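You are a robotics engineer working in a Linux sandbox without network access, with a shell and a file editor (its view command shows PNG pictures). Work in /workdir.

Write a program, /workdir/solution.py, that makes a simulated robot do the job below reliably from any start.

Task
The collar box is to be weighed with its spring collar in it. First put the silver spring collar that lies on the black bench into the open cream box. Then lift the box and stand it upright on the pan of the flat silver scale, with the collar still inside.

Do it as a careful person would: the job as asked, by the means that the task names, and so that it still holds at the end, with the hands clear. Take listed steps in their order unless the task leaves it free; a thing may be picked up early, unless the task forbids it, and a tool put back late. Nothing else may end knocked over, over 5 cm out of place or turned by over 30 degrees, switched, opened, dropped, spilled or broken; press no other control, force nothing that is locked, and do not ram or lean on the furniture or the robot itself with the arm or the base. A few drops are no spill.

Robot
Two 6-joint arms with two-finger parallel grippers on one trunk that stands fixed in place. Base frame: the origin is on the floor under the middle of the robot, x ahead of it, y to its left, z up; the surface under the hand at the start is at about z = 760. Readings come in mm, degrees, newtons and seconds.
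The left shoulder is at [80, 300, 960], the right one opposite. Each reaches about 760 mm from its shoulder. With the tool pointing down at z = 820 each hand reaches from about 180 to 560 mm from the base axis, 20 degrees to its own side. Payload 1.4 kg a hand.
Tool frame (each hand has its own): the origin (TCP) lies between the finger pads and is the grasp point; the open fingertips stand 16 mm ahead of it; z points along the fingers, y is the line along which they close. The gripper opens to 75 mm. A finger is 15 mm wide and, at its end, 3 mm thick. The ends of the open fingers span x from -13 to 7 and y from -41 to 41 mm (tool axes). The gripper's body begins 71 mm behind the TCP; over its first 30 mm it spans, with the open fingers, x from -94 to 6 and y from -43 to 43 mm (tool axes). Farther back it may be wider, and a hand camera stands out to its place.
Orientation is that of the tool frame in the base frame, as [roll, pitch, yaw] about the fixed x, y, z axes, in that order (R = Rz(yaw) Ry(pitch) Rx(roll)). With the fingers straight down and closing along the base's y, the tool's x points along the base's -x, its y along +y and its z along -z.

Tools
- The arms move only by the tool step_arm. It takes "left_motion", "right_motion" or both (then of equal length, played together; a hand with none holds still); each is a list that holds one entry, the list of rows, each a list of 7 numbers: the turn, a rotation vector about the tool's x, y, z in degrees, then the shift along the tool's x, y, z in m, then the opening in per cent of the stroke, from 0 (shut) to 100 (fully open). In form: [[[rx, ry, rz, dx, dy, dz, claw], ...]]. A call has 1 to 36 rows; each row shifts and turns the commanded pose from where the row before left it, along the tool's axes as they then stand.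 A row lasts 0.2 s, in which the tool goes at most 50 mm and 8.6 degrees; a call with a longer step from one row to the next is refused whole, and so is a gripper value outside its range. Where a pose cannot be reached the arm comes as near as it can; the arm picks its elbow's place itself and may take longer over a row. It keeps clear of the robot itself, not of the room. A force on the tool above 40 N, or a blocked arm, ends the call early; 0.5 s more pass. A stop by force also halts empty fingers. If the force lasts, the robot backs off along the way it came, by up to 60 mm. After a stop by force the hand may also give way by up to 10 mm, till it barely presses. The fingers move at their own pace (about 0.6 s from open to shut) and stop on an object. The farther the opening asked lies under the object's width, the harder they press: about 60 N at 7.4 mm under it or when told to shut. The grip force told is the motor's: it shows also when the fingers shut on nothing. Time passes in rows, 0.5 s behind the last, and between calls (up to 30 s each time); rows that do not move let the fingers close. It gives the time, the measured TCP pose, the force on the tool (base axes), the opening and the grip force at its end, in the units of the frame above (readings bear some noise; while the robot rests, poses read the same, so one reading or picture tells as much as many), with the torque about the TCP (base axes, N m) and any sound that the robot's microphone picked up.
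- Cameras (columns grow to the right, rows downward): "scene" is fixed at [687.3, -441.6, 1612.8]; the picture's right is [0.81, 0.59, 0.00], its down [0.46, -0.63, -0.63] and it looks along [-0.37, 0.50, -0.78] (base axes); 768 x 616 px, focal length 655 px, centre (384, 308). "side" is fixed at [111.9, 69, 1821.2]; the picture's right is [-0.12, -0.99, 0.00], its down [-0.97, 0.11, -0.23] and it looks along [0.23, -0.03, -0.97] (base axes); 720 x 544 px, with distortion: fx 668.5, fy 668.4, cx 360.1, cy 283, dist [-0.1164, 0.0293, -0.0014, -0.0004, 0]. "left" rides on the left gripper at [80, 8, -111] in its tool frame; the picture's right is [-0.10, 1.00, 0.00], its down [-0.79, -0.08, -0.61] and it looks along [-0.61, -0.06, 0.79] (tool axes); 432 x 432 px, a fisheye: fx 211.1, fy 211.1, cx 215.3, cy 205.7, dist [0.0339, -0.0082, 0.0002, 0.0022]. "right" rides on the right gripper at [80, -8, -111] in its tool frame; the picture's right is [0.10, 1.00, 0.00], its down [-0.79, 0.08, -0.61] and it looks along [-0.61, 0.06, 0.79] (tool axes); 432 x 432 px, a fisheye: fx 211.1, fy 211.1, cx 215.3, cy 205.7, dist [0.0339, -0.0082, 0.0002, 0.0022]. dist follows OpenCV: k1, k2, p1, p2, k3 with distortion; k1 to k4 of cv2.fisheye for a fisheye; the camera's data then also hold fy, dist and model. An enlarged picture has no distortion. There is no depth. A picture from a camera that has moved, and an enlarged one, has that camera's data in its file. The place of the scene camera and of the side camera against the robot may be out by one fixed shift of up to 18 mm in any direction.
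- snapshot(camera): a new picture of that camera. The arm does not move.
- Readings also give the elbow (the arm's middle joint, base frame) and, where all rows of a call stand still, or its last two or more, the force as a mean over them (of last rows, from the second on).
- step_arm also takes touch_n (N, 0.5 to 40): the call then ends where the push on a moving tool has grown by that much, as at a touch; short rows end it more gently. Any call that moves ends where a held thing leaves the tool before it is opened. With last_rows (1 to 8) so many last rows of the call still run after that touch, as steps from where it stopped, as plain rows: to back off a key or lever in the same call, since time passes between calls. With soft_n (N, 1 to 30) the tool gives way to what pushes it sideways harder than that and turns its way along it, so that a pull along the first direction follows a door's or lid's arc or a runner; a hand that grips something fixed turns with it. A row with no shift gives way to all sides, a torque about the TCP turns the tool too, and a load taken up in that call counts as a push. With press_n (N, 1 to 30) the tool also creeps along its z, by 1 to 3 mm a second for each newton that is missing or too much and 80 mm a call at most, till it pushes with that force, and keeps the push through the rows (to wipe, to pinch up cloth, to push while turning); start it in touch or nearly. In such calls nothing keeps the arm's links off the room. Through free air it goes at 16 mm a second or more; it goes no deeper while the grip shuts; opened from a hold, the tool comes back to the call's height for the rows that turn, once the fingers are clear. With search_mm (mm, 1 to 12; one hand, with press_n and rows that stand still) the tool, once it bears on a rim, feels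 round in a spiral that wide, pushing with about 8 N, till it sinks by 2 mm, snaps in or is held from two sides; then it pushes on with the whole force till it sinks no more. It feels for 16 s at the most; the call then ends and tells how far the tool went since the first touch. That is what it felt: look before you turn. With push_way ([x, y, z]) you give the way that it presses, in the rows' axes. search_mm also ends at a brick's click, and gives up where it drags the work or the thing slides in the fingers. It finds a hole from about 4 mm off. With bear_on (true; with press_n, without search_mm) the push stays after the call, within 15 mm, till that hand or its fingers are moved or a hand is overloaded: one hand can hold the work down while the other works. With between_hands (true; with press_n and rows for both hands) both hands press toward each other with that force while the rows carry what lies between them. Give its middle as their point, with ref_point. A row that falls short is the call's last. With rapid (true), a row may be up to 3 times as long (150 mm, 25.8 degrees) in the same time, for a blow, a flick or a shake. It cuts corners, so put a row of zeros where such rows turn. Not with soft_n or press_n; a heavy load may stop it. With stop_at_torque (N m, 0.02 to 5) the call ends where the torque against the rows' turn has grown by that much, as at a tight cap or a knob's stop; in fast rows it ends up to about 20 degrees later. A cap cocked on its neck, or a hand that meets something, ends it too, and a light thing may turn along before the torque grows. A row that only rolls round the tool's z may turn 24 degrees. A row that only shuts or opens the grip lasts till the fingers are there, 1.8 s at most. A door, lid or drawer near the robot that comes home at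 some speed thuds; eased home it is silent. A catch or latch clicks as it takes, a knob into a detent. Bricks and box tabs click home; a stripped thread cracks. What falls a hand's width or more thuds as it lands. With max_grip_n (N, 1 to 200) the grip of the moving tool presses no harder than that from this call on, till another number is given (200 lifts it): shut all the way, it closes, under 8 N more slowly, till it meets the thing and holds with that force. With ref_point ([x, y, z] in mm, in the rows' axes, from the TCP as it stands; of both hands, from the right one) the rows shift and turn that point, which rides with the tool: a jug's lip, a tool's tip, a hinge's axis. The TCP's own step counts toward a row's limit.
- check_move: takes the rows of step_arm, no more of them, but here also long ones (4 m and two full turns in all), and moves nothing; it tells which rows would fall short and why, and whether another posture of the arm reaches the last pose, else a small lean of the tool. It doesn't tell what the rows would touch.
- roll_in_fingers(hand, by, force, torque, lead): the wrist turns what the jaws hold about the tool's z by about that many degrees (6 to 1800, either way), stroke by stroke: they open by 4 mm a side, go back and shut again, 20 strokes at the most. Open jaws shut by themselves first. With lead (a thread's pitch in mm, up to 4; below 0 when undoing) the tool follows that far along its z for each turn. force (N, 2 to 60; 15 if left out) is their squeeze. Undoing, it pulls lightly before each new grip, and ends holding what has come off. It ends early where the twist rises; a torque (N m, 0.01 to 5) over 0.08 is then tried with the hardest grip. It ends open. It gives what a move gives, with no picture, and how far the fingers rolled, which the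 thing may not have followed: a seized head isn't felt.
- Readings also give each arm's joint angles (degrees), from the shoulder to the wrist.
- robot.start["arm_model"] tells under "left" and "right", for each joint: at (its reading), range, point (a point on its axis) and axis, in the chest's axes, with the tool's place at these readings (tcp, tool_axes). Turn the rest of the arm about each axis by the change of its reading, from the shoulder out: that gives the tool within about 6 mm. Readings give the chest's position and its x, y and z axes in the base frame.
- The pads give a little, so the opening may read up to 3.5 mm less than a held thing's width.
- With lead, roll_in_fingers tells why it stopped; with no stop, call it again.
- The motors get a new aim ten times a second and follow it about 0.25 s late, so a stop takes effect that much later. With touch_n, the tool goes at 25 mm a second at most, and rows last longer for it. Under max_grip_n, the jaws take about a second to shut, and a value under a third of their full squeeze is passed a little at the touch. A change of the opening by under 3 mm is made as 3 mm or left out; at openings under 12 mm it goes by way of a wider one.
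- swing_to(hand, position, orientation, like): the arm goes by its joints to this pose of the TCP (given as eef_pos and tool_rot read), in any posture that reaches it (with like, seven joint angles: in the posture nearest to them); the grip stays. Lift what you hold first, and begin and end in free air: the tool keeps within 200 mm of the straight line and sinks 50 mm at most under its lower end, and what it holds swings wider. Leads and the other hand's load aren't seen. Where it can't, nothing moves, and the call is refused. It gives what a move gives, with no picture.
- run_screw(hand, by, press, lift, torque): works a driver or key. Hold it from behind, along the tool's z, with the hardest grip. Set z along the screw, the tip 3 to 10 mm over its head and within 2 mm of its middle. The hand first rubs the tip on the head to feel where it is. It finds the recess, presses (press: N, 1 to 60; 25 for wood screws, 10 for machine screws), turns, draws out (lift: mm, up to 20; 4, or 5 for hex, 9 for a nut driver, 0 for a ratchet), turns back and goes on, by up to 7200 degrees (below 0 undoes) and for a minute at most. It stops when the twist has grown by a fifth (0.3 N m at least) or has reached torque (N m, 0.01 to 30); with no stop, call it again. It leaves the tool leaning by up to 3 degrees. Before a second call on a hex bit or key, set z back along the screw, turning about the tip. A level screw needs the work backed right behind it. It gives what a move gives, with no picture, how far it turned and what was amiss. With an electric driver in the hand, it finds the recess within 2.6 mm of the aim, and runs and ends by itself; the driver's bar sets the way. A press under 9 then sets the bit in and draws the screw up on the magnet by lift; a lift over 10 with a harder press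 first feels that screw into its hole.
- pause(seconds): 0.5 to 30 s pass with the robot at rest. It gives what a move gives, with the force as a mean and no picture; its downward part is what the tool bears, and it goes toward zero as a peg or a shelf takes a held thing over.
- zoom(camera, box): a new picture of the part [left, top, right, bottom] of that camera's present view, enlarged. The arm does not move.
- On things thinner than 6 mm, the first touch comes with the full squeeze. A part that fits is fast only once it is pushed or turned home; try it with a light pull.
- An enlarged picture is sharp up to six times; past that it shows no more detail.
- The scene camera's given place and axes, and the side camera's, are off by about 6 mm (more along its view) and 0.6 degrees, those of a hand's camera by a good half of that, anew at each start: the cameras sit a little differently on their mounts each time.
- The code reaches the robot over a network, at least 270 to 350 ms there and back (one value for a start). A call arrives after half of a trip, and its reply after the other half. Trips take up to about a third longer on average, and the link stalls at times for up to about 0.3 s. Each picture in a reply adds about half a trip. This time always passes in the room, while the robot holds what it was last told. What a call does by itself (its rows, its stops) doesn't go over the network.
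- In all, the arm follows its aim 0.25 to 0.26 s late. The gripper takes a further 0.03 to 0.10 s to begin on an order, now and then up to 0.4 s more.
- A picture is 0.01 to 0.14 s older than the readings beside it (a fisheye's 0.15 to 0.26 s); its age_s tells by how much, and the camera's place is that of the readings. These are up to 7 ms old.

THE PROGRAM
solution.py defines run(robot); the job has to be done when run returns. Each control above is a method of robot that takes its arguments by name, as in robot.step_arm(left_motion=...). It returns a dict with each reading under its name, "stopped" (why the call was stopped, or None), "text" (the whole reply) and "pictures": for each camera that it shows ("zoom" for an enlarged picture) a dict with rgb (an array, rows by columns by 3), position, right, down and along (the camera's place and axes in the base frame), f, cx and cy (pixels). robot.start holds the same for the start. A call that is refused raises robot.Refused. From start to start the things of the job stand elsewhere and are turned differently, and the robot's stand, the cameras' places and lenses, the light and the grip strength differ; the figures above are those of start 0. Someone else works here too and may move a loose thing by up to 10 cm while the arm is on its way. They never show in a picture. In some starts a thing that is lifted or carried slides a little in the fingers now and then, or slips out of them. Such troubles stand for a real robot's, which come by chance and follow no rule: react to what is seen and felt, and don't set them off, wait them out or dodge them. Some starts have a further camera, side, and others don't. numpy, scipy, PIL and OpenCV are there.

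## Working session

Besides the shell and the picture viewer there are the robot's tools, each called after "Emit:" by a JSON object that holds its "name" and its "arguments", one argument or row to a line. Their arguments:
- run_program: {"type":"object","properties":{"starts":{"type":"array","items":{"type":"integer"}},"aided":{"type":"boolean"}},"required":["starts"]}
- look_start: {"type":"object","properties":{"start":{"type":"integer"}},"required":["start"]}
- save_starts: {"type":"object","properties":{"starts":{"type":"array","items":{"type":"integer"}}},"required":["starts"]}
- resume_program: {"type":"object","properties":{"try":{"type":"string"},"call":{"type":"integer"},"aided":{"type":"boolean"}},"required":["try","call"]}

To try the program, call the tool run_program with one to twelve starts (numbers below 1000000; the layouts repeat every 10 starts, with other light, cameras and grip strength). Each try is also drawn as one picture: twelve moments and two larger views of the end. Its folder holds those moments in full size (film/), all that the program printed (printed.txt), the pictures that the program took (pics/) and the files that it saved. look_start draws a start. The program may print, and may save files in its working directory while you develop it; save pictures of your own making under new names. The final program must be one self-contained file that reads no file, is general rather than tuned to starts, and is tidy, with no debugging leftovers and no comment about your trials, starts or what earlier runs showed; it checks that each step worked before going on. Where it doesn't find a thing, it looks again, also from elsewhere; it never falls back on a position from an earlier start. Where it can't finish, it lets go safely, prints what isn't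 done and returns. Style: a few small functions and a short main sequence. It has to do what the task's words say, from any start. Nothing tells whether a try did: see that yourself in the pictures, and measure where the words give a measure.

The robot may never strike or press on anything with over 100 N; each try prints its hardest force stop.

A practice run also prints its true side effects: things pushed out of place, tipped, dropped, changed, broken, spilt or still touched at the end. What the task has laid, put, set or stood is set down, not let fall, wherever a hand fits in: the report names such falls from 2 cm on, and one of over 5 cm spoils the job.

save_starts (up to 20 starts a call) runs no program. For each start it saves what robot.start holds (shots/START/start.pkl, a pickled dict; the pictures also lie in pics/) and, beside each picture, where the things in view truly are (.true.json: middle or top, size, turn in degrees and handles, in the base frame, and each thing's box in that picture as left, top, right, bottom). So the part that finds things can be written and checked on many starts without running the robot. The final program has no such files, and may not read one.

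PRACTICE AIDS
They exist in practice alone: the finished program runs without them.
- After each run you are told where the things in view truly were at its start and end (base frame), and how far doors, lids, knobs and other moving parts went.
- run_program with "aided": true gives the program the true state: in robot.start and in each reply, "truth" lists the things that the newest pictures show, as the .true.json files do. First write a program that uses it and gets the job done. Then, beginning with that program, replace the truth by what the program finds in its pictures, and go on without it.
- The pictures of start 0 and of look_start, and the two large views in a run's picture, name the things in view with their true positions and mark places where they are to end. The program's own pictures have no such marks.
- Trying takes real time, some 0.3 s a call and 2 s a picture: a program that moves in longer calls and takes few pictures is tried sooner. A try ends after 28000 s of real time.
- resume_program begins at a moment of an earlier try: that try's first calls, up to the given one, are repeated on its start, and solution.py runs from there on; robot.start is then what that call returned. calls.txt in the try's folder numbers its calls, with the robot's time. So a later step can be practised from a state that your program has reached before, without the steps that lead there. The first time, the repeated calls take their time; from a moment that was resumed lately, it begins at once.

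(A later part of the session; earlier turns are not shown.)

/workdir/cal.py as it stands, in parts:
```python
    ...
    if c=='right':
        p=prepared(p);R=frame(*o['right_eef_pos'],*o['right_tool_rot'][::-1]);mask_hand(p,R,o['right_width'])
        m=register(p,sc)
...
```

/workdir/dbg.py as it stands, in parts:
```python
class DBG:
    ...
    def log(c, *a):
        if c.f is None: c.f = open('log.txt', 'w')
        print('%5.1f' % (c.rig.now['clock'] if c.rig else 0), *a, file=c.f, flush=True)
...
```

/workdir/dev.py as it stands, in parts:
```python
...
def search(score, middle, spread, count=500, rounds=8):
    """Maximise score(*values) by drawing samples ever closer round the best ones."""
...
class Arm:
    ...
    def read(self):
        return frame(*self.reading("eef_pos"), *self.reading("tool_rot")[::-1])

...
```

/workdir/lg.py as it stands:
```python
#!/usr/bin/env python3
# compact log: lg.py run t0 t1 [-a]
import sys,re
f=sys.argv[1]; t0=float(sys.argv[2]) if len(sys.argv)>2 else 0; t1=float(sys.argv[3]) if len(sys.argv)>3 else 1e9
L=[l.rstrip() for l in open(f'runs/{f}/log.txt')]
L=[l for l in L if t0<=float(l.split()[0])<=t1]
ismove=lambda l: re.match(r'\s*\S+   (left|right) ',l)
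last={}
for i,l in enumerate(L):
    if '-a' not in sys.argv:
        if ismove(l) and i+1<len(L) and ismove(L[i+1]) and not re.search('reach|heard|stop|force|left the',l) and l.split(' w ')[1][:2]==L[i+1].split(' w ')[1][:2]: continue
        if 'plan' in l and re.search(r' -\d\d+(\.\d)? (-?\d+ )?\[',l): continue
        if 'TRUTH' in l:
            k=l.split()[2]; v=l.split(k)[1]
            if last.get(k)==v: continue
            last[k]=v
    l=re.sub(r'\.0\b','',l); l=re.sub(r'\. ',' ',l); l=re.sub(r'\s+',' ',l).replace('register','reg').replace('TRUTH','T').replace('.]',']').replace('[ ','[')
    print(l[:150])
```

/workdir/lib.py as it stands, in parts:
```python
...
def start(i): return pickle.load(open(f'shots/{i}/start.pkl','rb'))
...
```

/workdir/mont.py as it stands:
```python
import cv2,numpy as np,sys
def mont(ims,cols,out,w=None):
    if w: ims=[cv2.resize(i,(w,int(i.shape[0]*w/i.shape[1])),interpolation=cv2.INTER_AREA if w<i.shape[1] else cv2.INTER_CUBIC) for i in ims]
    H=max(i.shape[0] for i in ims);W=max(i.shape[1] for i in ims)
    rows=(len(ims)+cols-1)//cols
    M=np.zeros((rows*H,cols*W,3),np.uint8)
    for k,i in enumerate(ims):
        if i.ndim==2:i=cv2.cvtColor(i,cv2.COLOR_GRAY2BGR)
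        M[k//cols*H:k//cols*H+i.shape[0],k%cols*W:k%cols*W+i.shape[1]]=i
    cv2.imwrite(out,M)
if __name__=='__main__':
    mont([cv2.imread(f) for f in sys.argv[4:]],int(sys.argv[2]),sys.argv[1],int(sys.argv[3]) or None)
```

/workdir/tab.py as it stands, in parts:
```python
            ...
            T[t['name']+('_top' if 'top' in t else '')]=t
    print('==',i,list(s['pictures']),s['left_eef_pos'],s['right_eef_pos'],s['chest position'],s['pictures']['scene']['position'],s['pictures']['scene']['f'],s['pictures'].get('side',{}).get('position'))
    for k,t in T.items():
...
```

```bash
cd /workdir; ./lg.py 016_start288 68 260 -a | grep -v " reg " | cut -c1-170
```

```text
 73.3 right 27 [487 -239 1022 | 12.3 27.2 -7.6] F [-3 -1 -4] w 70 0.1
 73.3 to [394 -247 1010 | 9.1 1 -0.1]
 75.6 right 7 [395 -246 1014 | 9.8 1.9 -0.9] F [-2 0 1] w 70 0
 75.6 T collar [443, -243, 774] -177 0 763
 75.6 T box [422, -238, 848] -173 0 760
 75.6 fit 24 box [424 -241 763 | 6.5 0.2 -0.3] -> [423 -242 763 | 6.7 -0.2 0] 0.64 hand vis 0.68
 75.6 fit 25 collar [476 -235 766 | -177.1 0 0] -> [476 -237 763 | -177.5 0.7 5.3] 0.66 hand vis 1.00
 75.6 NOTE in box 0.66
 75.6 to [290 -361 1030 | -15 1 -0.2]
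 80 right 8 [289 -362 1027 | -15.3 -0.3 -0.3] F [3 1 2] w 70 0
 80 fit 26 box [808 -88 760 | -29.5 0 0] -> [814 -81 755 | -27.6 2.2 1.1] 0.41 zoom vis 1.00
 80 fit 27 box [428 -240 760 | 3.5 0 0] -> [424 -245 764 | 6.9 -0.2 -0] 0.56 zoom vis 0.45
 80 fit 28 box [816 -120 760 | -32.5 0 0] -> [816 -136 761 | -32.3 -3.6 -8.5] 0.41 zoom vis 1.00
 80 fit 29 scale [433 -2 760 | 1.3 0 0] -> [432 -5 758 | 0 0 0] 0.50 zoom vis 0.30
 80 fit 30 scale [742 -593 760 | -36 0 0] -> [752 -601 760 | -32.3 0 0] 0.12 zoom vis 0.83
 80 fit 31 scale [271 175 760 | -1.3 0 0] -> [267 172 760 | 0.3 0 0] 0.12 zoom vis 0.93
 80 on scale? [-8 -240 6 | 6.9 -0.2 -0] button 105
 80 carry plan right 0 0 36 50 [0 20 19 -0 85]
 80 carry plan right 180 180 38 50 [0 20 19 1 -43]
 80 carry plan left 0 0 31 18 [-16 41 18 2 -44]
 80 carry plan left 0 180 -4 14 [-46 -11 42 12 19]
 80 to [434 -336 991 | 5.1 20.1 5.2]
 91.1 right 8 [435 -337 991 | 4.5 20 5] F [3 -1 1] w 50.1 0.2
 91.1 fit 32 box [424 -245 764 | 6.9 -0.2 -0] -> [420 -248 773 | 6.7 0.3 0.2] 0.55 zoom vis 0.47
 91.1 follow box 1 0.80
 91.1 fit 33 box [420 -248 773 | 6.7 0.3 0.2] -> [425 -252 768 | 6.8 0.7 -2.5] 0.65 hand vis 0.69
 91.1 follow box 1 0.77
 91.1 fit 34 box [425 -252 768 | 6.8 0.7 -2.5] -> [425 -251 768 | 6.9 0.7 -2.2] 0.66 hand vis 0.69
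 91.1 to [437 -336 920 | 5.9 19.3 2.8]
 95.5 right 7 [437 -336 924 | 6.2 19.9 3.2] F [-0 -1 2] w 50.1 0
 96.6 right 1 [437 -337 920 | 5.8 19.3 2.6] F [-3 -0 1] w 50.1 0
 98.3 right 3 [436 -334 920 | 5.3 19.1 3.5] F [1 -1 3] w 10 57.5
 98.3 to [436 -342 949 | 5.1 19.9 5.3]
 99.9 right 3 [431 -344 937 | 6.1 17.6 3.4] F [2 2 -4] w 9.8 56.3
101.2 right 2 [433 -345 940 | 5.4 18.3 4.2] F [-2 0 -6] w 9.8 56.9
102.5 right 2 [438 -343 949 | 5.1 20 5.1] F [0 1 -5] w 9.8 57.2
102.5 T collar [448, -258, 800] -176 3 785
102.5 T box [425, -250, 873] -173 3 778
102.5 T scale [430, -2, 769] -90 0 760
102.5 fit 35 box [427 -254 800 | 6.8 -0.1 -0.2] -> [425 -263 794 | 7 -0.4 -2.6] 0.54 zoom vis 0.43
102.5 grip [4 -88 152 | -2.8 19.5 7.8]
102.5 fit 36 scale [432 -5 758 | 0 0 0] -> [431 -5 759 | -0.1 0 0] 0.54 zoom vis 0.34
102.5 follow scale 1 0.96
102.5 fit 37 scale [432 -5 758 | 0 0 0] -> [432 -5 758 | 0 0 0] 0.00 hand vis 0.00
102.5 fit 38 scale [302 -135 760 | 1.3 0 0] -> [302 -135 760 | 1.3 0 0] 0.00 hand vis 0.00
102.5 fit 39 scale [338 -135 760 | 1.3 0 0] -> [338 -135 760 | 1.3 0 0] 0.00 hand vis 0.00
102.5 fit 40 scale [374 -135 760 | 1.3 0 0] -> [374 -135 760 | 1.3 0 0] 0.00 hand vis 0.00
102.5 follow scale 0 0.00
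102.5 to [429 -278 952 | -6.8 19.5 7.8]
107.6 right 8 [432 -281 963 | -7.7 21.4 7.8] F [4 -3 2] w 12.2 56.8
108.8 right 2 [433 -281 961 | -7.5 21.6 7.6] F [1 -3 3] w 12.2 57.4
110.2 right 2 [433 -281 960 | -7.4 21.6 7.5] F [-2 -4 6] w 12.2 56.7
110.2 T collar [460, -205, 786] -172 15 761
110.2 T box [435, -212, 865] 175 15 754
110.2 fit 41 box [442 -195 808 | -4.7 -2.1 -0.4] -> [432 -193 805 | -4.6 0.8 2.3] 0.30 zoom vis 0.39
110.2 grip [4 -88 152 | -2.8 19.5 7.8]
110.2 fit 42 scale [432 -5 758 | 0 0 0] -> [430 -5 759 | -0.1 0 0] 0.37 zoom vis 0.21
110.2 follow scale 1 0.94
110.2 fit 43 scale [432 -5 758 | 0 0 0] -> [432 -5 758 | 0 0 0] 0.00 hand vis 0.00
110.2 fit 44 scale [302 -135 760 | 1.3 0 0] -> [302 -135 760 | 1.3 0 0] 0.00 hand vis 0.00
110.2 fit 45 scale [338 -135 760 | 1.3 0 0] -> [338 -135 760 | 1.3 0 0] 0.00 hand vis 0.00
110.2 fit 46 scale [374 -135 760 | 1.3 0 0] -> [374 -135 760 | 1.3 0 0] 0.00 hand vis 0.00
110.2 follow scale 0 0.00
110.2 to [455 -214 952 | -17.7 19.5 7.8]
115.5 right 9 [440 -244 951 | -13.7 18.9 0.7] F [-10 -10 6] w 10.3 57.7
117.3 right 4 [445 -232 948 | -16.6 19.3 2.4] F [-5 -12 11] w 10.7 57.4
119.2 right 3 [463 -210 944 | -18.5 20 9.1] F [0 -8 5] w 11.4 57.2
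119.2 T collar [510, -114, 780] 175 8 762
119.2 T box [480, -128, 858] 166 8 757
119.2 T scale [439, 44, 769] -97 0 760
119.2 fit 47 box [485 -122 795 | -15.3 -0.6 1.2] -> [475 -150 779 | -14.2 0.3 -8.4] 0.50 zoom vis 0.41
119.2 grip [2 -85 155 | -7.4 19.4 18]
119.2 fit 48 scale [432 -5 758 | 0 0 0] -> [429 -8 758 | 0.4 0 0] 0.06 zoom vis 0.19
119.2 fit 49 scale [314 -120 760 | -12 0 0] -> [313 -119 760 | -13.1 0 0] 0.09 zoom vis 0.51
119.2 fit 50 scale [410 -120 760 | 1.3 0 0] -> [413 -124 759 | 0.4 0 0] 0.08 zoom vis 0.55
119.2 fit 51 scale [371 -135 760 | -14.7 0 0] -> [369 -135 760 | -17.8 0 0] 0.12 zoom vis 0.68
119.2 NOTE gone scale -1 0.17
119.2 T collar [512, -110, 780] 175 8 762
119.2 T box [481, -124, 858] 165 8 757
119.2 T scale [440, 49, 769] -98 0 760
119.2 fit 52 scale [432 -5 758 | 0 0 0] -> [432 -5 758 | 0 0 0] 0.00 hand vis 0.00
119.2 fit 53 scale [443 -135 760 | 17.3 0 0] -> [442 -136 760 | 16.6 0 0] 0.04 hand vis 0.04
119.2 fit 54 scale [305 -135 760 | -17.3 0 0] -> [306 -136 760 | -17.2 0 0] 0.02 hand vis 0.04
119.2 fit 55 scale [368 -135 760 | -22.7 0 0] -> [365 -135 760 | -23.8 0 0] 0.03 hand vis 0.04
119.2 follow scale 0 0.00
119.2 NOTE early True [2 -85 155 | -7.4 19.4 18] 12
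126.4 right 15 [469 -215 921 | -18.1 22 8.5] F [5 1 4] w 9.9 56.8
128.1 right 3 [468 -215 920 | -18 21.7 8.3] F [2 -0 2] w 49.8 0
130.6 right 8 [462 -216 995 | -17.6 19.7 7.5] F [-0 -0 -2] w 49.8 0
130.6 to [290 -361 1030 | -15 1.1 -0.2]
133.8 right 12 [293 -360 1035 | -15.3 1.6 0.2] F [1 1 0] w 49.8 0
133.8 T collar [522, -93, 774] 175 0 763
133.8 T box [488, -117, 848] 166 0 760
133.8 T scale [444, 66, 769] -99 0 760
133.8 fit 56 box [808 -88 760 | -26.2 0 0] -> [798 -72 755 | -24.7 5.9 1.4] 0.42 zoom vis 1.00
133.8 fit 57 box [492 -124 760 | -14.2 0 0] -> [488 -124 766 | -14.2 0.2 0.2] 0.64 zoom vis 0.48
133.8 fit 58 box [776 -84 760 | -17.2 0 0] -> [767 -69 769 | -20.1 11.3 1.9] 0.36 zoom vis 1.00
133.8 fit 59 scale [432 -5 758 | 0 0 0] -> [440 -6 759 | -1.9 0 0] 0.05 zoom vis 0.08
133.8 fit 60 scale [443 66 760 | -9.3 0 0] -> [445 63 759 | -8.6 0 0] 0.47 zoom vis 0.52
133.8 fit 61 scale [410 72 760 | -12 0 0] -> [410 68 759 | -8.7 0 0] 0.31 zoom vis 0.47
133.8 fit 62 scale [413 39 760 | 78.7 0 0] -> [416 41 760 | 81.4 0 0] 0.44 zoom vis 0.28
133.8 NOTE followed scale [13 68 1 | -8.6 0 0]
133.8 on scale? [71 -178 6 | -5.6 0.2 0.2] button 59
133.8 carry plan right 0 0 35 19 [-8 32 20 0 99]
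133.8 carry plan right 0 180 -76 -15 [-57 -27 52 -3 14]
133.8 carry plan right 180 0 -119 -41 [48 -25 22 7 -37]
133.8 carry plan right 180 180 39 46 [-0 20 19 1 -31]
133.8 carry plan left 0 0 38 20 [-6 31 18 1 -32]
133.8 carry plan left 180 0 -98 -26 [47 -18 42 12 32]
133.8 carry plan left 180 180 -11 4 [44 47 19 1 -31]
133.8 to [466 -213 992 | -16.1 19.8 5.4]
142.9 right 12 [464 -215 990 | -16 19.2 4.9] F [10 1 3] w 49.8 0.1
142.9 fit 63 box [488 -124 766 | -14.2 0.2 0.2] -> [486 -126 768 | -14.3 0.4 -0.2] 0.62 zoom vis 0.56
142.9 follow box 1 0.81
142.9 fit 64 box [488 -124 766 | -14.2 0.2 0.2] -> [486 -130 768 | -14.3 0.3 -2.5] 0.70 hand vis 0.71
142.9 follow box 1 0.81
142.9 fit 65 box [486 -130 768 | -14.3 0.3 -2.5] -> [489 -130 767 | -14 1.4 -2.3] 0.71 hand vis 0.74
142.9 to [472 -214 920 | -15 18.7 2.8]
147.1 right 7 [471 -214 928 | -15.7 19.9 3.7] F [-1 1 3] w 49.8 0
148.3 right 1 [470 -214 916 | -14.6 18.4 2.4] F [-9 -3 -2] w 49.8 0
149.4 right 1 [473 -214 920 | -14.8 18.8 2.7] F [-5 -2 -2] w 49.8 0
151.2 right 3 [475 -212 922 | -15.4 18.8 3.6] F [-3 -1 1] w 10 57
151.2 to [467 -218 949 | -15.8 19.9 5.3]
152.8 right 3 [464 -220 933 | -14.5 18.5 2.7] F [2 2 -4] w 9.8 56.4
154.1 right 2 [459 -225 942 | -15 18.3 2.8] F [7 2 -3] w 9.8 56.9
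155.4 right 2 [464 -221 948 | -15.7 19.6 4.3] F [5 1 -3] w 9.8 56.6
155.4 T collar [511, -112, 793] 175 4 779
155.4 T box [477, -131, 869] 166 4 772
155.4 fit 66 box [485 -135 797 | -14.2 0.4 -0.9] -> [475 -146 789 | -13.9 -0.5 -3.8] 0.51 zoom vis 0.40
155.4 grip [8 -86 153 | -3.1 18.9 8.3]
155.4 fit 67 scale [445 63 759 | -8.6 0 0] -> [445 63 759 | -8.5 0 0] 0.35 zoom vis 0.19
155.4 follow scale 1 0.94
155.4 T box [478, -131, 869] 166 4 772
155.4 fit 68 scale [445 63 759 | -8.6 0 0] -> [445 63 759 | -8.6 0 0] 0.00 hand vis 0.00
155.4 fit 69 scale [315 -67 760 | -7.3 0 0] -> [315 -67 760 | -7.3 0 0] 0.00 hand vis 0.00
155.4 fit 70 scale [351 -67 760 | -7.3 0 0] -> [351 -67 760 | -7.3 0 0] 0.00 hand vis 0.00
155.4 fit 71 scale [387 -67 760 | -7.3 0 0] -> [387 -67 760 | -7.3 0 0] 0.00 hand vis 0.00
155.4 follow scale 0 0.00
155.4 to [452 -148 953 | -27.5 18.9 8.3]
160.7 right 10 [463 -167 970 | -27.6 23.7 7.4] F [-0 -7 0] w 12.8 57.3
162.3 right 3 [463 -165 969 | -28.1 23.7 7.4] F [3 -8 8] w 12.8 56.9
163.8 right 3 [462 -163 968 | -28.3 23.5 7.6] F [1 -12 12] w 12.9 57.3
163.8 T collar [511, -112, 787] 164 18 761
163.8 T box [478, -105, 868] 155 18 753
163.8 T scale [444, 67, 769] -99 0 760
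163.8 fit 72 box [501 -89 813 | -25.4 -4.5 -0.9] -> [471 -106 798 | -22.6 2.8 -8.7] 0.39 zoom vis 0.53
163.8 grip [8 -86 153 | -3.1 18.9 8.3]
163.8 fit 73 scale [445 63 759 | -8.6 0 0] -> [445 63 759 | -8.8 0 0] 0.18 zoom vis 0.10
163.8 fit 74 scale [450 -67 760 | 70.1 0 0] -> [452 -68 760 | 66.1 0 0] 0.24 zoom vis 0.56
163.8 fit 75 scale [381 -58 760 | -23.3 0 0] -> [378 -62 760 | -24.6 0 0] 0.20 zoom vis 0.63
163.8 fit 76 scale [342 -49 760 | -20.6 0 0] -> [344 -49 760 | -22.7 0 0] 0.19 zoom vis 0.42
163.8 follow scale 0 0.83
163.8 fit 77 scale [445 63 759 | -8.6 0 0] -> [445 63 759 | -8.6 0 0] 0.00 hand vis 0.00
163.8 fit 78 scale [402 -67 760 | 59.4 0 0] -> [402 -68 760 | 62.7 0 0] 0.11 hand vis 0.19
163.8 fit 79 scale [315 -64 760 | -33.9 0 0] -> [312 -64 760 | -34.8 0 0] 0.00 hand vis 0.02
163.8 fit 80 scale [354 -67 760 | -25.9 0 0] -> [354 -72 760 | -26.8 0 0] 0.09 hand vis 0.08
163.8 follow scale 0 0.00
163.8 to [461 -83 953 | -37.8 18.9 8.3]
169.9 right 10 [458 -141 982 | -34.3 27.2 1.2] F [-0 -22 24] w 13.5 56.8
171.7 right 7 [448 -166 978 | -28.5 28.7 -8.5] F [2 -1 4] w 11.5 57.3 stopped in row 5 (right hand): the force on the tool passed its limit at 42 N (t
171.7 NOTE lost 211 42
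171.7 T collar [497, -118, 789] 157 21 761
171.7 T box [469, -104, 870] 148 21 752
171.7 T scale [445, 71, 769] -99 0 760
171.7 fit 81 box [488 -140 808 | -31 -9.6 -15.5] -> [449 -142 799 | -31.9 0.1 -21.2] 0.57 zoom vis 0.62
171.7 grip [12 -84 159 | -8.2 27.8 15.6]
171.7 fit 82 scale [445 63 759 | -8.6 0 0] -> [446 67 760 | -10 0 0] 0.23 zoom vis 0.14
171.7 follow scale 1 0.77
171.7 fit 83 scale [445 63 759 | -8.6 0 0] -> [445 63 759 | -8.6 0 0] 0.00 hand vis 0.00
171.7 fit 84 scale [315 -67 760 | -7.3 0 0] -> [315 -67 760 | -7.3 0 0] 0.00 hand vis 0.00
171.7 fit 85 scale [351 -67 760 | -7.3 0 0] -> [351 -67 760 | -7.3 0 0] 0.00 hand vis 0.00
171.7 fit 86 scale [387 -67 760 | -7.3 0 0] -> [387 -67 760 | -7.3 0 0] 0.00 hand vis 0.00
171.7 follow scale 0 0.00
171.7 NOTE early False [12 -84 159 | -8.2 27.8 15.6] 12
177.4 right 12 [437 -178 962 | -27.2 29.6 -11.7] F [-4 -7 19] w 10.3 57
179.1 right 3 [451 -157 936 | -30.5 28.9 -6.3] F [-4 -4 7] w 50.9 2.6
181.6 right 8 [457 -142 1005 | -32.8 27 0.2] F [-4 -3 -4] w 50.4 0.6
181.6 to [290 -361 1030 | -15 2 -0.3]
185.1 right 13 [290 -355 991 | -12.2 4.7 1.2] F [5 0 2] w 50.4 0
186.4 right 2 [284 -365 1025 | -15.1 6.5 -0.3] F [2 0 -1] w 50.4 0.1
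186.4 T collar [491, -127, 774] 157 0 763
186.4 T box [447, -137, 848] 149 0 760
186.4 T scale [445, 72, 769] -99 0 760
186.4 fit 87 box [808 -88 760 | -28.9 0 0] -> [808 -77 754 | -26.1 4.1 1.2] 0.39 zoom vis 1.00
186.4 fit 88 box [452 -144 760 | -28.9 0 0] -> [446 -146 766 | -31.3 0.2 -1.2] 0.63 zoom vis 0.46
186.4 fit 89 box [780 -72 760 | -25.9 0 0] -> [792 -71 756 | -26.7 3.4 1.2] 0.41 zoom vis 1.00
186.4 fit 90 scale [445 63 759 | -8.6 0 0] -> [445 67 760 | -9.4 0 0] 0.55 zoom vis 0.57
186.4 fit 91 scale [444 68 760 | -9.9 0 0] -> [445 67 760 | -9.4 0 0] 0.56 zoom vis 0.57
186.4 fit 92 scale [450 104 760 | -4.6 0 0] -> [451 100 761 | -9.2 0 0] 0.24 zoom vis 0.72
186.4 fit 93 scale [414 50 760 | -100.6 0 0] -> [417 47 760 | -99.4 0 0] 0.39 zoom vis 0.52
186.4 follow scale 1 0.72
186.4 on scale? [33 -206 6 | -22.7 0.2 -1.2] button 52
186.4 carry plan right 0 0 34 19 [-4 31 19 -0 115]
186.4 carry plan right 0 180 -65 -14 [-50 -27 52 -2 32]
186.4 carry plan right 180 0 29 18 [24 -9 20 2 -13]
186.4 carry plan right 180 180 40 46 [-0 20 19 1 -14]
186.4 carry plan left 0 0 39 20 [-7 31 19 2 -14]
186.4 carry plan left 180 180 29 18 [25 41 19 1 -14]
186.4 to [401 -222 995 | -32.7 19.9 3.9]
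195 right 10 [406 -227 1023 | -34.7 18.2 3.1] F [2 0 2] w 50.4 0.1
196.3 right 2 [403 -218 994 | -33.3 19.7 3.6] F [6 1 3] w 50.4 0.1
197.3 right 1 [401 -220 994 | -32.9 20.4 3.6] F [4 1 2] w 50.4 0
197.3 fit 94 box [446 -146 766 | -31.3 0.2 -1.2] -> [445 -146 769 | -31.2 0.5 -0.2] 0.72 zoom vis 0.69
197.3 follow box 1 0.85
197.3 fit 95 box [446 -146 766 | -31.3 0.2 -1.2] -> [458 -140 761 | -31.4 0.1 2.2] 0.72 hand vis 0.75
197.3 follow box 1 0.82
197.3 fit 96 box [458 -140 761 | -31.4 0.1 2.2] -> [458 -140 761 | -31.4 0.1 2.2] 0.72 hand vis 0.75
197.3 to [408 -223 906 | -34 19.8 7.5]
201.8 right 8 [414 -214 913 | -34.1 21 8.3] F [-0 -1 3] w 50.4 0
203 right 2 [408 -220 903 | -33.9 20 7.4] F [1 2 2] w 50.4 0.1
204.1 right 1 [409 -225 903 | -34 19.9 7.4] F [1 1 0] w 50.4 0
206 right 3 [409 -224 904 | -34.1 19.6 7.5] F [-0 -0 0] w 7.9 57.2
206 to [411 -218 949 | -33.2 19.9 5.3]
207.9 right 5 [396 -233 935 | -31.8 17.5 1.6] F [-4 -1 -5] w 7.9 56.7
209.3 right 3 [410 -223 950 | -33.3 19.9 4.1] F [-6 -3 -6] w 7.9 56.9
209.3 T collar [488, -140, 812] 157 4 797
209.3 T box [446, -144, 888] 148 4 792
209.3 fit 97 box [456 -148 799 | -31.9 0 -1.2] -> [444 -158 804 | -31.9 -0.2 -4.6] 0.54 zoom vis 0.50
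209.3 grip [6 -85 140 | -3.1 19.5 9]
209.3 fit 98 scale [445 63 759 | -8.6 0 0] -> [446 68 760 | -9.2 0 0] 0.20 zoom vis 0.10
209.3 fit 99 scale [447 77 760 | -7.3 0 0] -> [448 71 759 | -8.1 0 0] 0.21 zoom vis 0.10
209.3 fit 100 scale [414 83 760 | 0.7 0 0] -> [413 82 760 | 1.1 0 0] 0.15 zoom vis 0.22
209.3 fit 101 scale [384 59 760 | -89.9 0 0] -> [378 57 759 | -90.9 0 0] 0.14 zoom vis 0.35
209.3 follow scale 0 0.93
209.3 fit 102 scale [445 63 759 | -8.6 0 0] -> [445 63 759 | -8.6 0 0] 0.00 hand vis 0.00
209.3 fit 103 scale [315 -67 760 | -7.3 0 0] -> [315 -67 760 | -7.3 0 0] 0.00 hand vis 0.00
209.3 fit 104 scale [351 -67 760 | -7.3 0 0] -> [351 -67 760 | -7.3 0 0] 0.00 hand vis 0.00
209.3 fit 105 scale [387 -67 760 | -7.3 0 0] -> [387 -67 760 | -7.3 0 0] 0.00 hand vis 0.00
209.3 follow scale 0 0.00
209.3 to [415 -145 940 | -39 19.5 9]
215.6 right 10 [416 -148 952 | -38.9 19.9 8.5] F [-6 -4 -6] w 7.9 57.5
216.8 right 2 [417 -144 944 | -39.1 19.9 8.8] F [-0 -1 -0] w 7.9 57
216.8 T collar [507, -57, 815] 154 1 803
216.8 T box [462, -63, 888] 144 1 798
216.8 fit 106 box [463 -73 804 | -36 -0.4 -0.2] -> [462 -73 808 | -35.9 -0.5 0.1] 0.60 zoom vis 0.52
216.8 grip [7 -83 136 | -3.2 19.4 8.6]
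216.8 fit 107 scale [445 63 759 | -8.6 0 0] -> [446 67 760 | -9.4 0 0] 0.09 zoom vis 0.04
216.8 fit 108 scale [570 -10 760 | -33.9 0 0] -> [568 -5 761 | -34.7 0 0] 0.18 zoom vis 0.19
216.8 fit 109 scale [357 -25 760 | -4.6 0 0] -> [355 -26 760 | -8.2 0 0] 0.12 zoom vis 0.53
216.8 fit 110 scale [573 23 760 | -36.6 0 0] -> [572 23 760 | -35.7 0 0] 0.19 zoom vis 0.15
216.8 follow scale 0 0.96
216.8 T collar [507, -57, 815] 154 0 802
216.8 T box [461, -63, 888] 144 1 798
216.8 T scale [445, 72, 769] -99 0 760
216.8 fit 111 scale [445 63 759 | -8.6 0 0] -> [445 63 759 | -8.6 0 0] 0.00 hand vis 0.00
216.8 fit 112 scale [372 -67 760 | 19.4 0 0] -> [373 -66 760 | 20.3 0 0] 0.08 hand vis 0.14
216.8 fit 113 scale [336 -61 760 | 46.1 0 0] -> [336 -60 760 | 46.4 0 0] 0.08 hand vis 0.19
216.8 fit 114 scale [414 -64 760 | 11.4 0 0] -> [414 -63 760 | 11.5 0 0] 0.04 hand vis 0.05
216.8 follow scale 0 0.00
216.8 to [456 -80 936 | -43.7 19.4 8.6]
222.5 right 9 [457 -81 942 | -43.2 19 8.4] F [-4 -4 -5] w 7.9 56.8
222.5 T collar [551, 1, 811] 149 0 799
222.5 T box [506, -2, 886] 140 0 796
222.5 fit 115 box [505 -13 806 | -40.1 0.4 -0.2] -> [505 -12 805 | -40.2 0.2 -0.3] 0.58 zoom vis 0.51
222.5 grip [7 -84 137 | -3.1 19.2 8.8]
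222.5 fit 116 scale [445 63 759 | -8.6 0 0] -> [447 66 760 | -10.9 0 0] 0.29 zoom vis 0.26
222.5 fit 117 scale [453 53 760 | -17.9 0 0] -> [450 56 760 | -16.8 0 0] 0.29 zoom vis 0.28
222.5 fit 118 scale [444 -31 760 | 8.7 0 0] -> [445 -28 760 | 9.5 0 0] 0.12 zoom vis 0.62
222.5 fit 119 scale [447 -64 760 | 11.4 0 0] -> [449 -67 759 | 9.4 0 0] 0.10 zoom vis 0.69
222.5 follow scale 1 0.62
222.5 fit 120 scale [445 63 759 | -8.6 0 0] -> [445 63 759 | -8.6 0 0] 0.00 hand vis 0.00
222.5 fit 121 scale [459 -61 760 | 8.7 0 0] -> [460 -59 760 | 8.5 0 0] 0.06 hand vis 0.29
222.5 fit 122 scale [402 -67 760 | 35.4 0 0] -> [403 -70 760 | 34.2 0 0] 0.08 hand vis 0.45
222.5 fit 123 scale [417 -31 760 | 35.4 0 0] -> [419 -32 760 | 35.4 0 0] 0.08 hand vis 0.34
222.5 follow scale 0 0.00
222.5 to [448 -44 937 | -45.9 19.2 8.8]
227.6 right 5 [450 -46 943 | -45.7 19.3 8.2] F [-9 -8 -8] w 7.9 57.2
228.7 right 1 [451 -43 939 | -46.2 19.4 8.7] F [8 5 1] w 7.9 57.2
228.7 T collar [548, 32, 806] 146 0 795
228.7 T box [503, 32, 880] 137 0 791
228.7 fit 124 box [503 23 802 | -43.1 -0.2 -0.1] -> [502 22 800 | -43 -0.1 -0.1] 0.60 zoom vis 0.53
228.7 grip [7 -82 139 | -3.2 19.3 8.8]
228.7 fit 125 scale [445 63 759 | -8.6 0 0] -> [447 65 760 | -10.9 0 0] 0.37 zoom vis 0.39
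228.7 fit 126 scale [447 62 760 | -12.6 0 0] -> [447 64 760 | -11.3 0 0] 0.38 zoom vis 0.39
228.7 fit 127 scale [429 92 760 | 75.4 0 0] -> [428 94 760 | 78.4 0 0] 0.33 zoom vis 0.29
228.7 fit 128 scale [432 -1 760 | -20.6 0 0] -> [432 5 761 | -19.4 0 0] 0.18 zoom vis 0.62
228.7 follow scale 1 0.60
228.7 T collar [548, 32, 806] 146 0 794
228.7 reg: few 4 33 33
228.7 fit 129 scale [445 63 759 | -8.6 0 0] -> [445 63 759 | -8.6 0 0] 0.00 hand vis 0.00
228.7 fit 130 scale [414 -28 760 | 38.1 0 0] -> [412 -27 760 | 39.1 0 0] 0.12 hand vis 0.46
228.7 fit 131 scale [438 -58 760 | 32.7 0 0] -> [436 -58 760 | 34.8 0 0] 0.08 hand vis 0.55
228.7 fit 132 scale [402 -67 760 | 3.4 0 0] -> [403 -67 760 | 3.9 0 0] 0.11 hand vis 0.52
228.7 follow scale 0 0.00
228.7 to [410 -2 939 | -48.3 19.3 8.8]
234.1 right 7 [410 -0 937 | -47.8 19.4 8.3] F [-1 -0 -4] w 7.9 56.7
234.1 T collar [510, 71, 806] 145 0 794
234.1 T box [465, 72, 880] 135 0 791
234.1 T scale [445, 72, 769] -99 0 760
234.1 fit 133 box [462 62 798 | -44.8 -0.1 -0.5] -> [463 61 801 | -44.8 -0.2 -0.4] 0.61 zoom vis 0.57
234.1 grip [6 -82 135 | -3.2 19.2 8.7]
234.1 fit 134 scale [445 63 759 | -8.6 0 0] -> [445 66 760 | -9.9 0 0] 0.46 zoom vis 0.33
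234.1 follow scale 1 0.83
234.1 reg: few 4 31 31
234.1 fit 135 scale [445 63 759 | -8.6 0 0] -> [445 63 759 | -8.6 0 0] 0.00 hand vis 0.00
234.1 fit 136 scale [342 -64 760 | 19.4 0 0] -> [337 -63 760 | 18.8 0 0] 0.08 hand vis 0.58
234.1 fit 137 scale [396 -34 760 | 19.4 0 0] -> [395 -36 761 | 19.1 0 0] 0.04 hand vis 0.55
234.1 fit 138 scale [384 5 760 | 43.4 0 0] -> [385 9 761 | 42.6 0 0] 0.09 hand vis 0.46
234.1 follow scale 0 0.00
234.1 to [409 -1 923 | -48.3 19.2 8.7]
238 right 2 [410 -0 924 | -48 19.3 8.5] F [7 6 1] w 7.9 56.4
240.1 right 6 [417 15 924 | -50.3 17.2 11.6] F [-8 -9 -4] w 7.9 57
241.8 right 3 [426 29 928 | -51.6 15.5 15.4] F [-2 -4 -2] w 49.6 0.1
244.3 right 8 [423 23 1021 | -52.1 15 17.2] F [-5 -4 -3] w 49.6 0
244.3 to [290 -361 1030 | -15 2 -0.3]
248.8 right 18 [283 -354 962 | -12.7 6.1 0.2] F [5 1 1] w 49.6 0
250.2 right 3 [286 -371 1022 | -14.8 6.8 -0.5] F [-0 1 -3] w 49.6 0.1
250.2 T collar [522, 90, 792] 142 0 781
250.2 T box [477, 92, 866] 133 0 778
250.2 fit 139 box [484 104 760 | -47.8 0 0] -> [476 83 785 | -47.2 0.1 -0.2] 0.86 zoom vis 0.97
250.2 fit 140 scale [445 63 759 | -8.6 0 0] -> [445 67 761 | -9.4 0 0] 0.42 zoom vis 0.27
250.2 follow scale 1 0.86
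250.2 on scale? [28 24 25 | -38.6 0.1 -0.2] button 46
250.2 end
```

```bash
cd /workdir; ./lg.py 016_start288 0 10 -a | cut -c1-150; ./lg.py 016_start288 90 104 -a | grep reg; cd runs/016_start288; python3 ../../mont.py ../../v/a.png 3 430 fit01_box.jpg fit26_box.jpg fit27_box.jpg fit32_box.jpg fit34_box.jpg fit35_box.jpg fit41_box.jpg fit95_box.jpg fit139_box.jpg
```

```text
 0 to [290 -360 1030 | -15 5 0]
 4.1 right 17 [289 -361 1030 | -15.1 4.7 0.2] F [4 -2 2] w 75 0
 4.1 to [290 360 1030 | 15 5 -0]
 7.2 left 11 [290 360 1030 | 14.7 4.8 0.2] F [5 1 3] w 75 0.1
 7.2 T collar [450, -442, 771] -127 0 759
 7.2 T box [422, -238, 848] -173 0 760
 7.2 fit 1 box [808 -88 760 | -30 0 0] -> [807 -87 760 | -29.2 0 0] 0.36 zoom vis 1.00
 7.2 fit 2 fingers [197 -618 881 | 179.9 0 179.6] -> [199 -620 883 | 179.9 0 179.6] 0.39 hand vis 1.00
 7.2 reg [10.4 -3.1 -2.3 2.3 0.6 3.4] 80 77
 7.2 fit 3 fingers [398 299 886 | 179.5 0.3 179.9] -> [400 297 885 | 179.5 0.3 179.9] 0.60 hand vis 1.00
 7.2 reg [3.3 0.5 3.9 -0.9 1.6 -1.2] 335 334
 7.2 fit 4 box [808 -88 760 | -30 0 0] -> [814 -81 754 | -27.7 2.2 1.1] 0.41 zoom vis 1.00
 7.2 fit 5 box [428 -240 760 | 3 0 0] -> [421 -247 768 | 6.9 0.5 -0] 0.59 zoom vis 0.50
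 7.2 fit 6 box [780 -72 760 | -24 0 0] -> [791 -71 757 | -26.6 3.5 1.1] 0.41 zoom vis 1.00
 7.2 fit 7 collar [470 -412 760 | -130.2 0 0] -> [467 -415 760 | -127.1 0 0] 0.80 zoom vis 1.00
 7.2 pick plan right 0 0 5.5 [-9 1 -5 7 9 -13 9 1]
 7.2 pick plan right 180 0 16.6 [4 42 3 60 5 3 39 4]
 7.2 to [448 -450 856 | 56.8 41.6 3.1]
 91.1 reg [-0.7 -1.4 -0.3 -0.7 0.1 0.6] 219 218
102.5 reg [-0 0.4 -0.9 0.3 0.1 -0.1] 211 210
```

View /workdir/v/a.png

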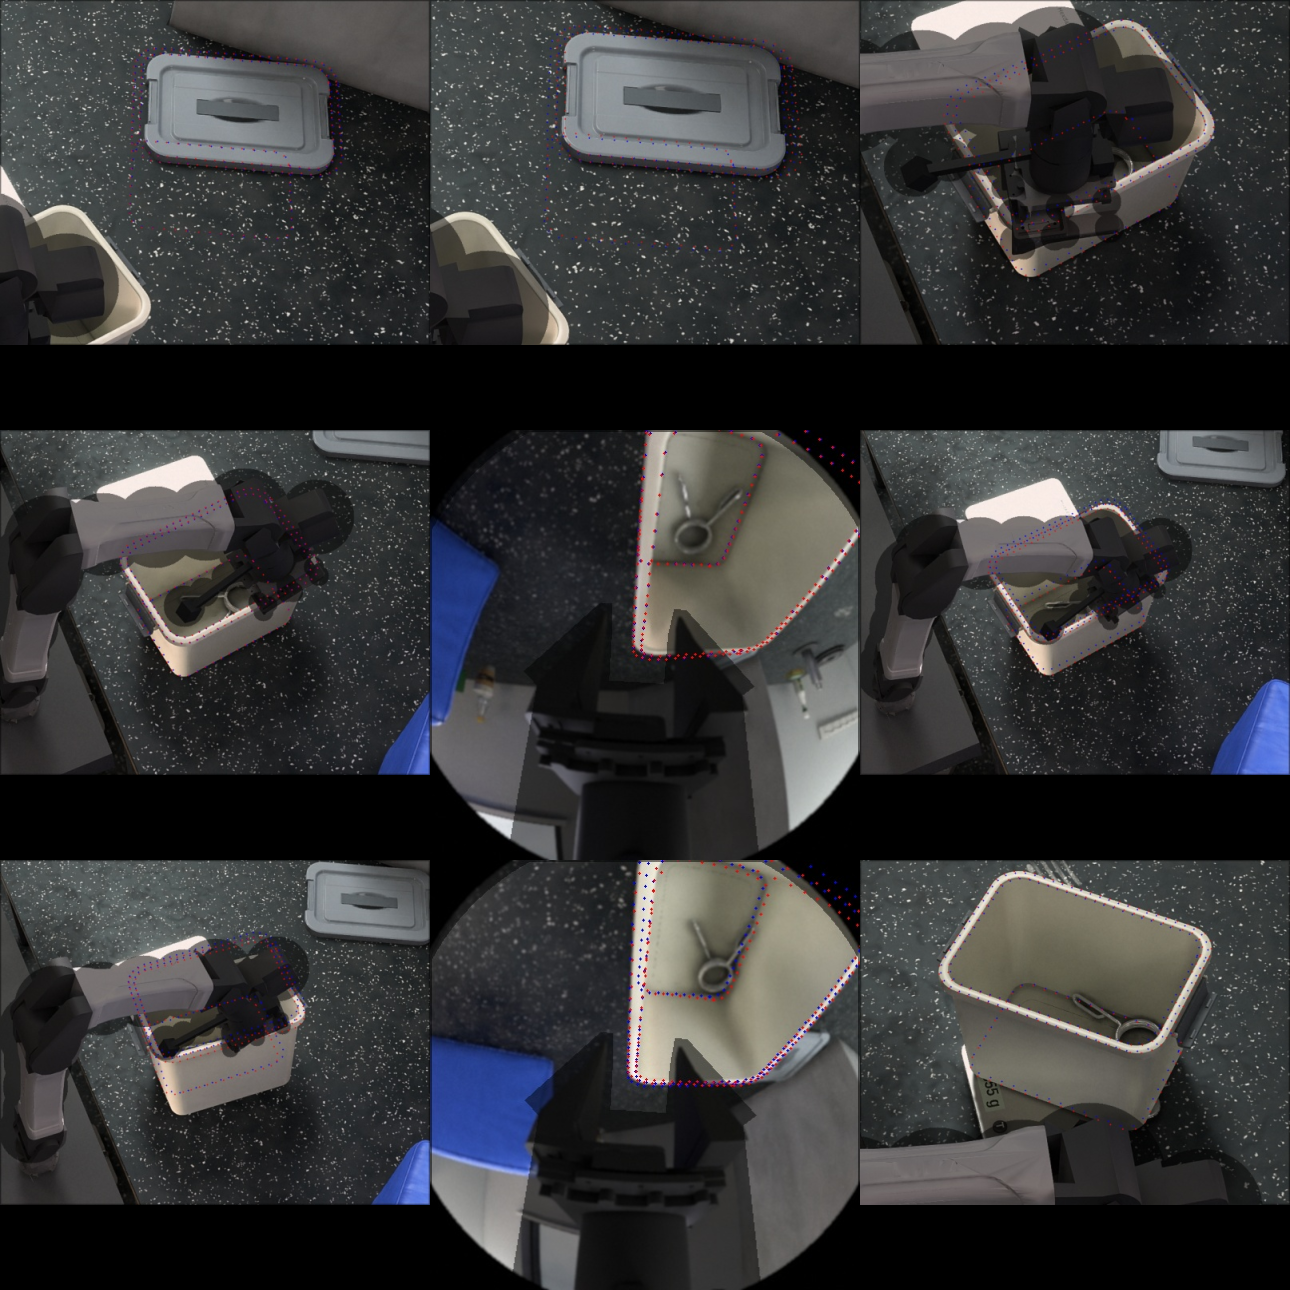

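```bash
cd /workdir; cat lib.py | head -40; ls shots | wc -l; python3 - <<'E'
import glob,json,collections
from lib import *
import numpy as np
seen=collections.defaultdict(dict)
for f in glob.glob('shots/*/pics/*.true.json'):
    k=int(f.split('/')[1])%10
    d=json.load(open(f))
    for t in (d if isinstance(d,list) else d.get('things',[])):
        if 'size' in t and 'centre' in t: seen[k][t['name']]=(t['centre'],t['size'],t['yaw'])
for k in sorted(seen):
    print(k,[(n,[int(x) for x in v[0]],[int(x) for x in v[1]],int(v[2])) for n,v in seen[k].items() if max(v[1])>120 and n.split()[-1] not in('collar','scale','latch') and n!='A-marked box'])
E
```

```text
import numpy as np,cv2,pickle,json,glob
from mont import mont
def project(cam,pts):
    d=np.asarray(pts,float)-cam['position']
    x,y,z=d@cam['right'],d@cam['down'],d@cam['along']
    k=cam.get('dist')
    if cam.get('model')=='fisheye':
        r=np.hypot(x,y)+1e-9;t=np.arctan2(r,z);t2=t*t
        s=t*(1+t2*(k[0]+t2*(k[1]+t2*(k[2]+t2*k[3]))))/r
        u,v=x*s,y*s
    else:
        u,v=x/z,y/z
        if k is not None:
            r2=u*u+v*v;s=1+r2*(k[0]+r2*(k[1]+r2*k[4]))
            u,v=u*s+2*k[2]*u*v+k[3]*(r2+2*u*u),v*s+k[2]*(r2+2*v*v)+2*k[3]*u*v
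    return np.stack([cam['cx']+cam['f']*u,cam['cy']+cam.get('fy',cam['f'])*v],-1)
def truth(i):
    T={}
    for f in glob.glob(f'shots/{i}/pics/*.true.json'):
        for t in json.load(open(f))['things']:
            T[t['name']+('_top' if 'top' in t else '')]=t
    return T
def start(i): return pickle.load(open(f'shots/{i}/start.pkl','rb'))
def rect(cam,c,yaw,z,hx,hy,res,grid=10):
    u,v=np.meshgrid(np.arange(-hx,hx+1e-6,res),np.arange(hy,-hy-1e-6,-res))
    a=np.radians(yaw)
    P=np.stack([c[0]+u*np.cos(a)-v*np.sin(a),c[1]+u*np.sin(a)+v*np.cos(a),u*0+z],-1)
    m=project(cam,P).astype(np.float32)
    im=cv2.remap(cam['rgb'][:,:,::-1],m,None,cv2.INTER_CUBIC)
    if grid:
        for g in range(-(hx//grid)*grid,hx+1,grid):
            for h in range(-(hy//grid)*grid,hy+1,grid):
                cv2.circle(im,(int((g+hx)/res),int((hy-h)/res)),2 if g%50==0 and h%50==0 else 1,(0,0,255) if g==0 or h==0 else (0,200,0),-1)
    return im
40
0 []
1 []
2 []
3 []
4 []
5 []
6 []
7 []
8 []
9 []
```

```bash
cd /workdir; python3 - <<'E'
import re,glob,numpy as np
Z=[];first=[]
for f in sorted(glob.glob('runs/0[01][0-9]_*/log.txt')):
    if int(f[5:8])<8: continue
    L=open(f).read().split('\n')
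    fits=[re.search(r'fit (\d+) box \[([^\]]*)\] -> \[([^\]]*)\] ([\d.]+) (\w+) vis ([\d.]+)',l) for l in L]
    for i,m in enumerate(fits):
        if not m: continue
        a,b=[np.array(m.group(j).replace('|','').split(),float) for j in (2,3)]
        if m.group(1)=='1': first.append((f[5:-8],b[2],m.group(4),m.group(6)))
        elif m.group(5)=='hand' and a[2]<772 and float(m.group(4))>.45: Z.append((b[2]-760,b[4],b[5],abs(b[2]-760)+1.6*abs(b[5]),f[5:-8],m.group(1)))
A=np.array([z[:4] for z in Z]); print(len(A),A.mean(0),A.std(0),np.percentile(A[:,3],[50,90,97,100]))
print(sorted(Z,key=lambda z:-z[3])[:10])
print([x for x in first if float(x[3])<.85 or float(x[2])<.7]); print(len(first),np.percentile([x[1] for x in first],[0,10,50,90,100]))
E
```

```text
239 [1.88702929 0.11297071 0.24979079 4.03531381] [3.18465843 0.95844581 1.16010656 3.28098436] [ 3.28    7.128  10.5832 29.32  ]
[(np.float64(17.0), np.float64(0.7), np.float64(7.7), np.float64(29.32), '009_start12', '40'), (np.float64(11.0), np.float64(0.5), np.float64(8.4), np.float64(24.44), '009_start12', '48'), (np.float64(17.0), np.float64(-0.2), np.float64(0.2), np.float64(17.32), '010_start100', '64'), (np.float64(12.0), np.float64(4.7), np.float64(-0.1), np.float64(12.16), '012_start124', '15'), (np.float64(8.0), np.float64(0.3), np.float64(-2.5), np.float64(12.0), '016_start288', '64'), (np.float64(8.0), np.float64(0.7), np.float64(-2.2), np.float64(11.52), '016_start288', '34'), (np.float64(7.0), np.float64(1.4), np.float64(-2.3), np.float64(10.68), '016_start288', '65'), (np.float64(9.0), np.float64(3.0), np.float64(1.0), np.float64(10.6), '016_start288', '19'), (np.float64(10.0), np.float64(0.4), np.float64(-0.3), np.float64(10.48), '008_start15', '8'), (np.float64(-9.0), np.float64(0.1), np.float64(0.4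), np.float64(9.64), '009_start16', '25')]
[('008_start10', np.float64(774.0), '0.46', '1.00'), ('009_start20', np.float64(768.0), '0.66', '0.62'), ('009_start38', np.float64(761.0), '0.65', '1.00'), ('010_start100', np.float64(765.0), '0.61', '0.59'), ('011_start118', np.float64(763.0), '0.68', '0.66'), ('016_start288', np.float64(760.0), '0.36', '1.00')]
51 [742. 754. 763. 770. 780.]
```

```bash
cd /workdir; python3 - <<'E'
from lib import *
import os
for i in sorted(map(int,os.listdir('shots')),key=lambda i:(i%10,i)):
    s=start(i); p=s['pictures']['scene']
    print(i,np.round(p['position']).astype(int),int(p['f']),'side' in s['pictures'],np.round(s['right_eef_pos']).astype(int),np.round(s['left_eef_pos']).astype(int),end=' ;; ' if i<30 else '\n') if i in(0,10,20,30,8,18,28,38) else print(i,np.round(p['position']).astype(int),end=' ;; ' if i<30 else '\n')
import cv2
ims=[]
for k in range(10):
    s=[start(i) for i in range(k,40,10)]
    p=[x['pictures']['side'] for x in s if 'side' in x['pictures']]
    im=(p[0] if p else s[0]['pictures']['scene'])['rgb'][:,:,::-1]
    im=cv2.resize(im,(400,302)); im=(255*(im/255.)**.6).astype(np.uint8); cv2.putText(im,str(k),(5,20),0,.7,(0,255,255),2); ims.append(im)
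ims+= [ims[0]*0]*2
cv2.imwrite('v/a.png',np.vstack([np.hstack(ims[r*3:r*3+3]) for r in range(4)]))
E
```

```text
0 [ 687 -442 1613] 655 True [ 397 -302  884] [398 300 885] ;; 10 [-169 -723 1782] 846 True [ 397 -303  884] [398 303 885] ;; 20 [-419  701 2239] 846 True [ 398 -300  886] [398 304 887] ;; 30 [ 705 -389 1639] 650 True [ 397 -299  885] [398 301 886]
1 [1113   -7 1622] ;; 11 [1101 -175 1608] ;; 21 [ 982 -371 1626] ;; 31 [1089 -317 1561]
2 [ 723  392 1682] ;; 12 [1020 -516 1876] ;; 22 [ 922  158 1654] ;; 32 [ 957  118 1634]
3 [ 900 -222 1629] ;; 13 [ 960 -248 1566] ;; 23 [1049 -530 1836] ;; 33 [ 961 -323 1525]
4 [ 990 -218 1549] ;; 14 [ 990 -180 1567] ;; 24 [1081 -279 1932] ;; 34 [ 950  423 1512]
5 [ 145 -924 2255] ;; 15 [ 911  332 1682] ;; 25 [1026 -121 1696] ;; 35 [  40 -528 1958]
6 [1028 -186 1425] ;; 16 [ 821  211 1643] ;; 26 [ 866   88 1638] ;; 36 [ 856  153 1631]
7 [ 948 -384 1690] ;; 17 [ 987 -345 1684] ;; 27 [ 862 -439 1708] ;; 37 [1096 -204 1652]
8 [ 866 -560 1706] 685 True [ 197 -618  881] [398 299 886] ;; 18 [1203 -671 1858] 846 True [ 198 -620  890] [398 300 886] ;; 28 [ 673 -688 1723] 663 True [ 194 -618  888] [398 300 887] ;; 38 [1140 -487 1454] 793 True [ 198 -620  891] [398 302 887]
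9 [1054 -198 1621] ;; 19 [ 748 -645 1554] ;; 29 [ 994  -44 1692] ;; 39 [1160 -150 1517]
```

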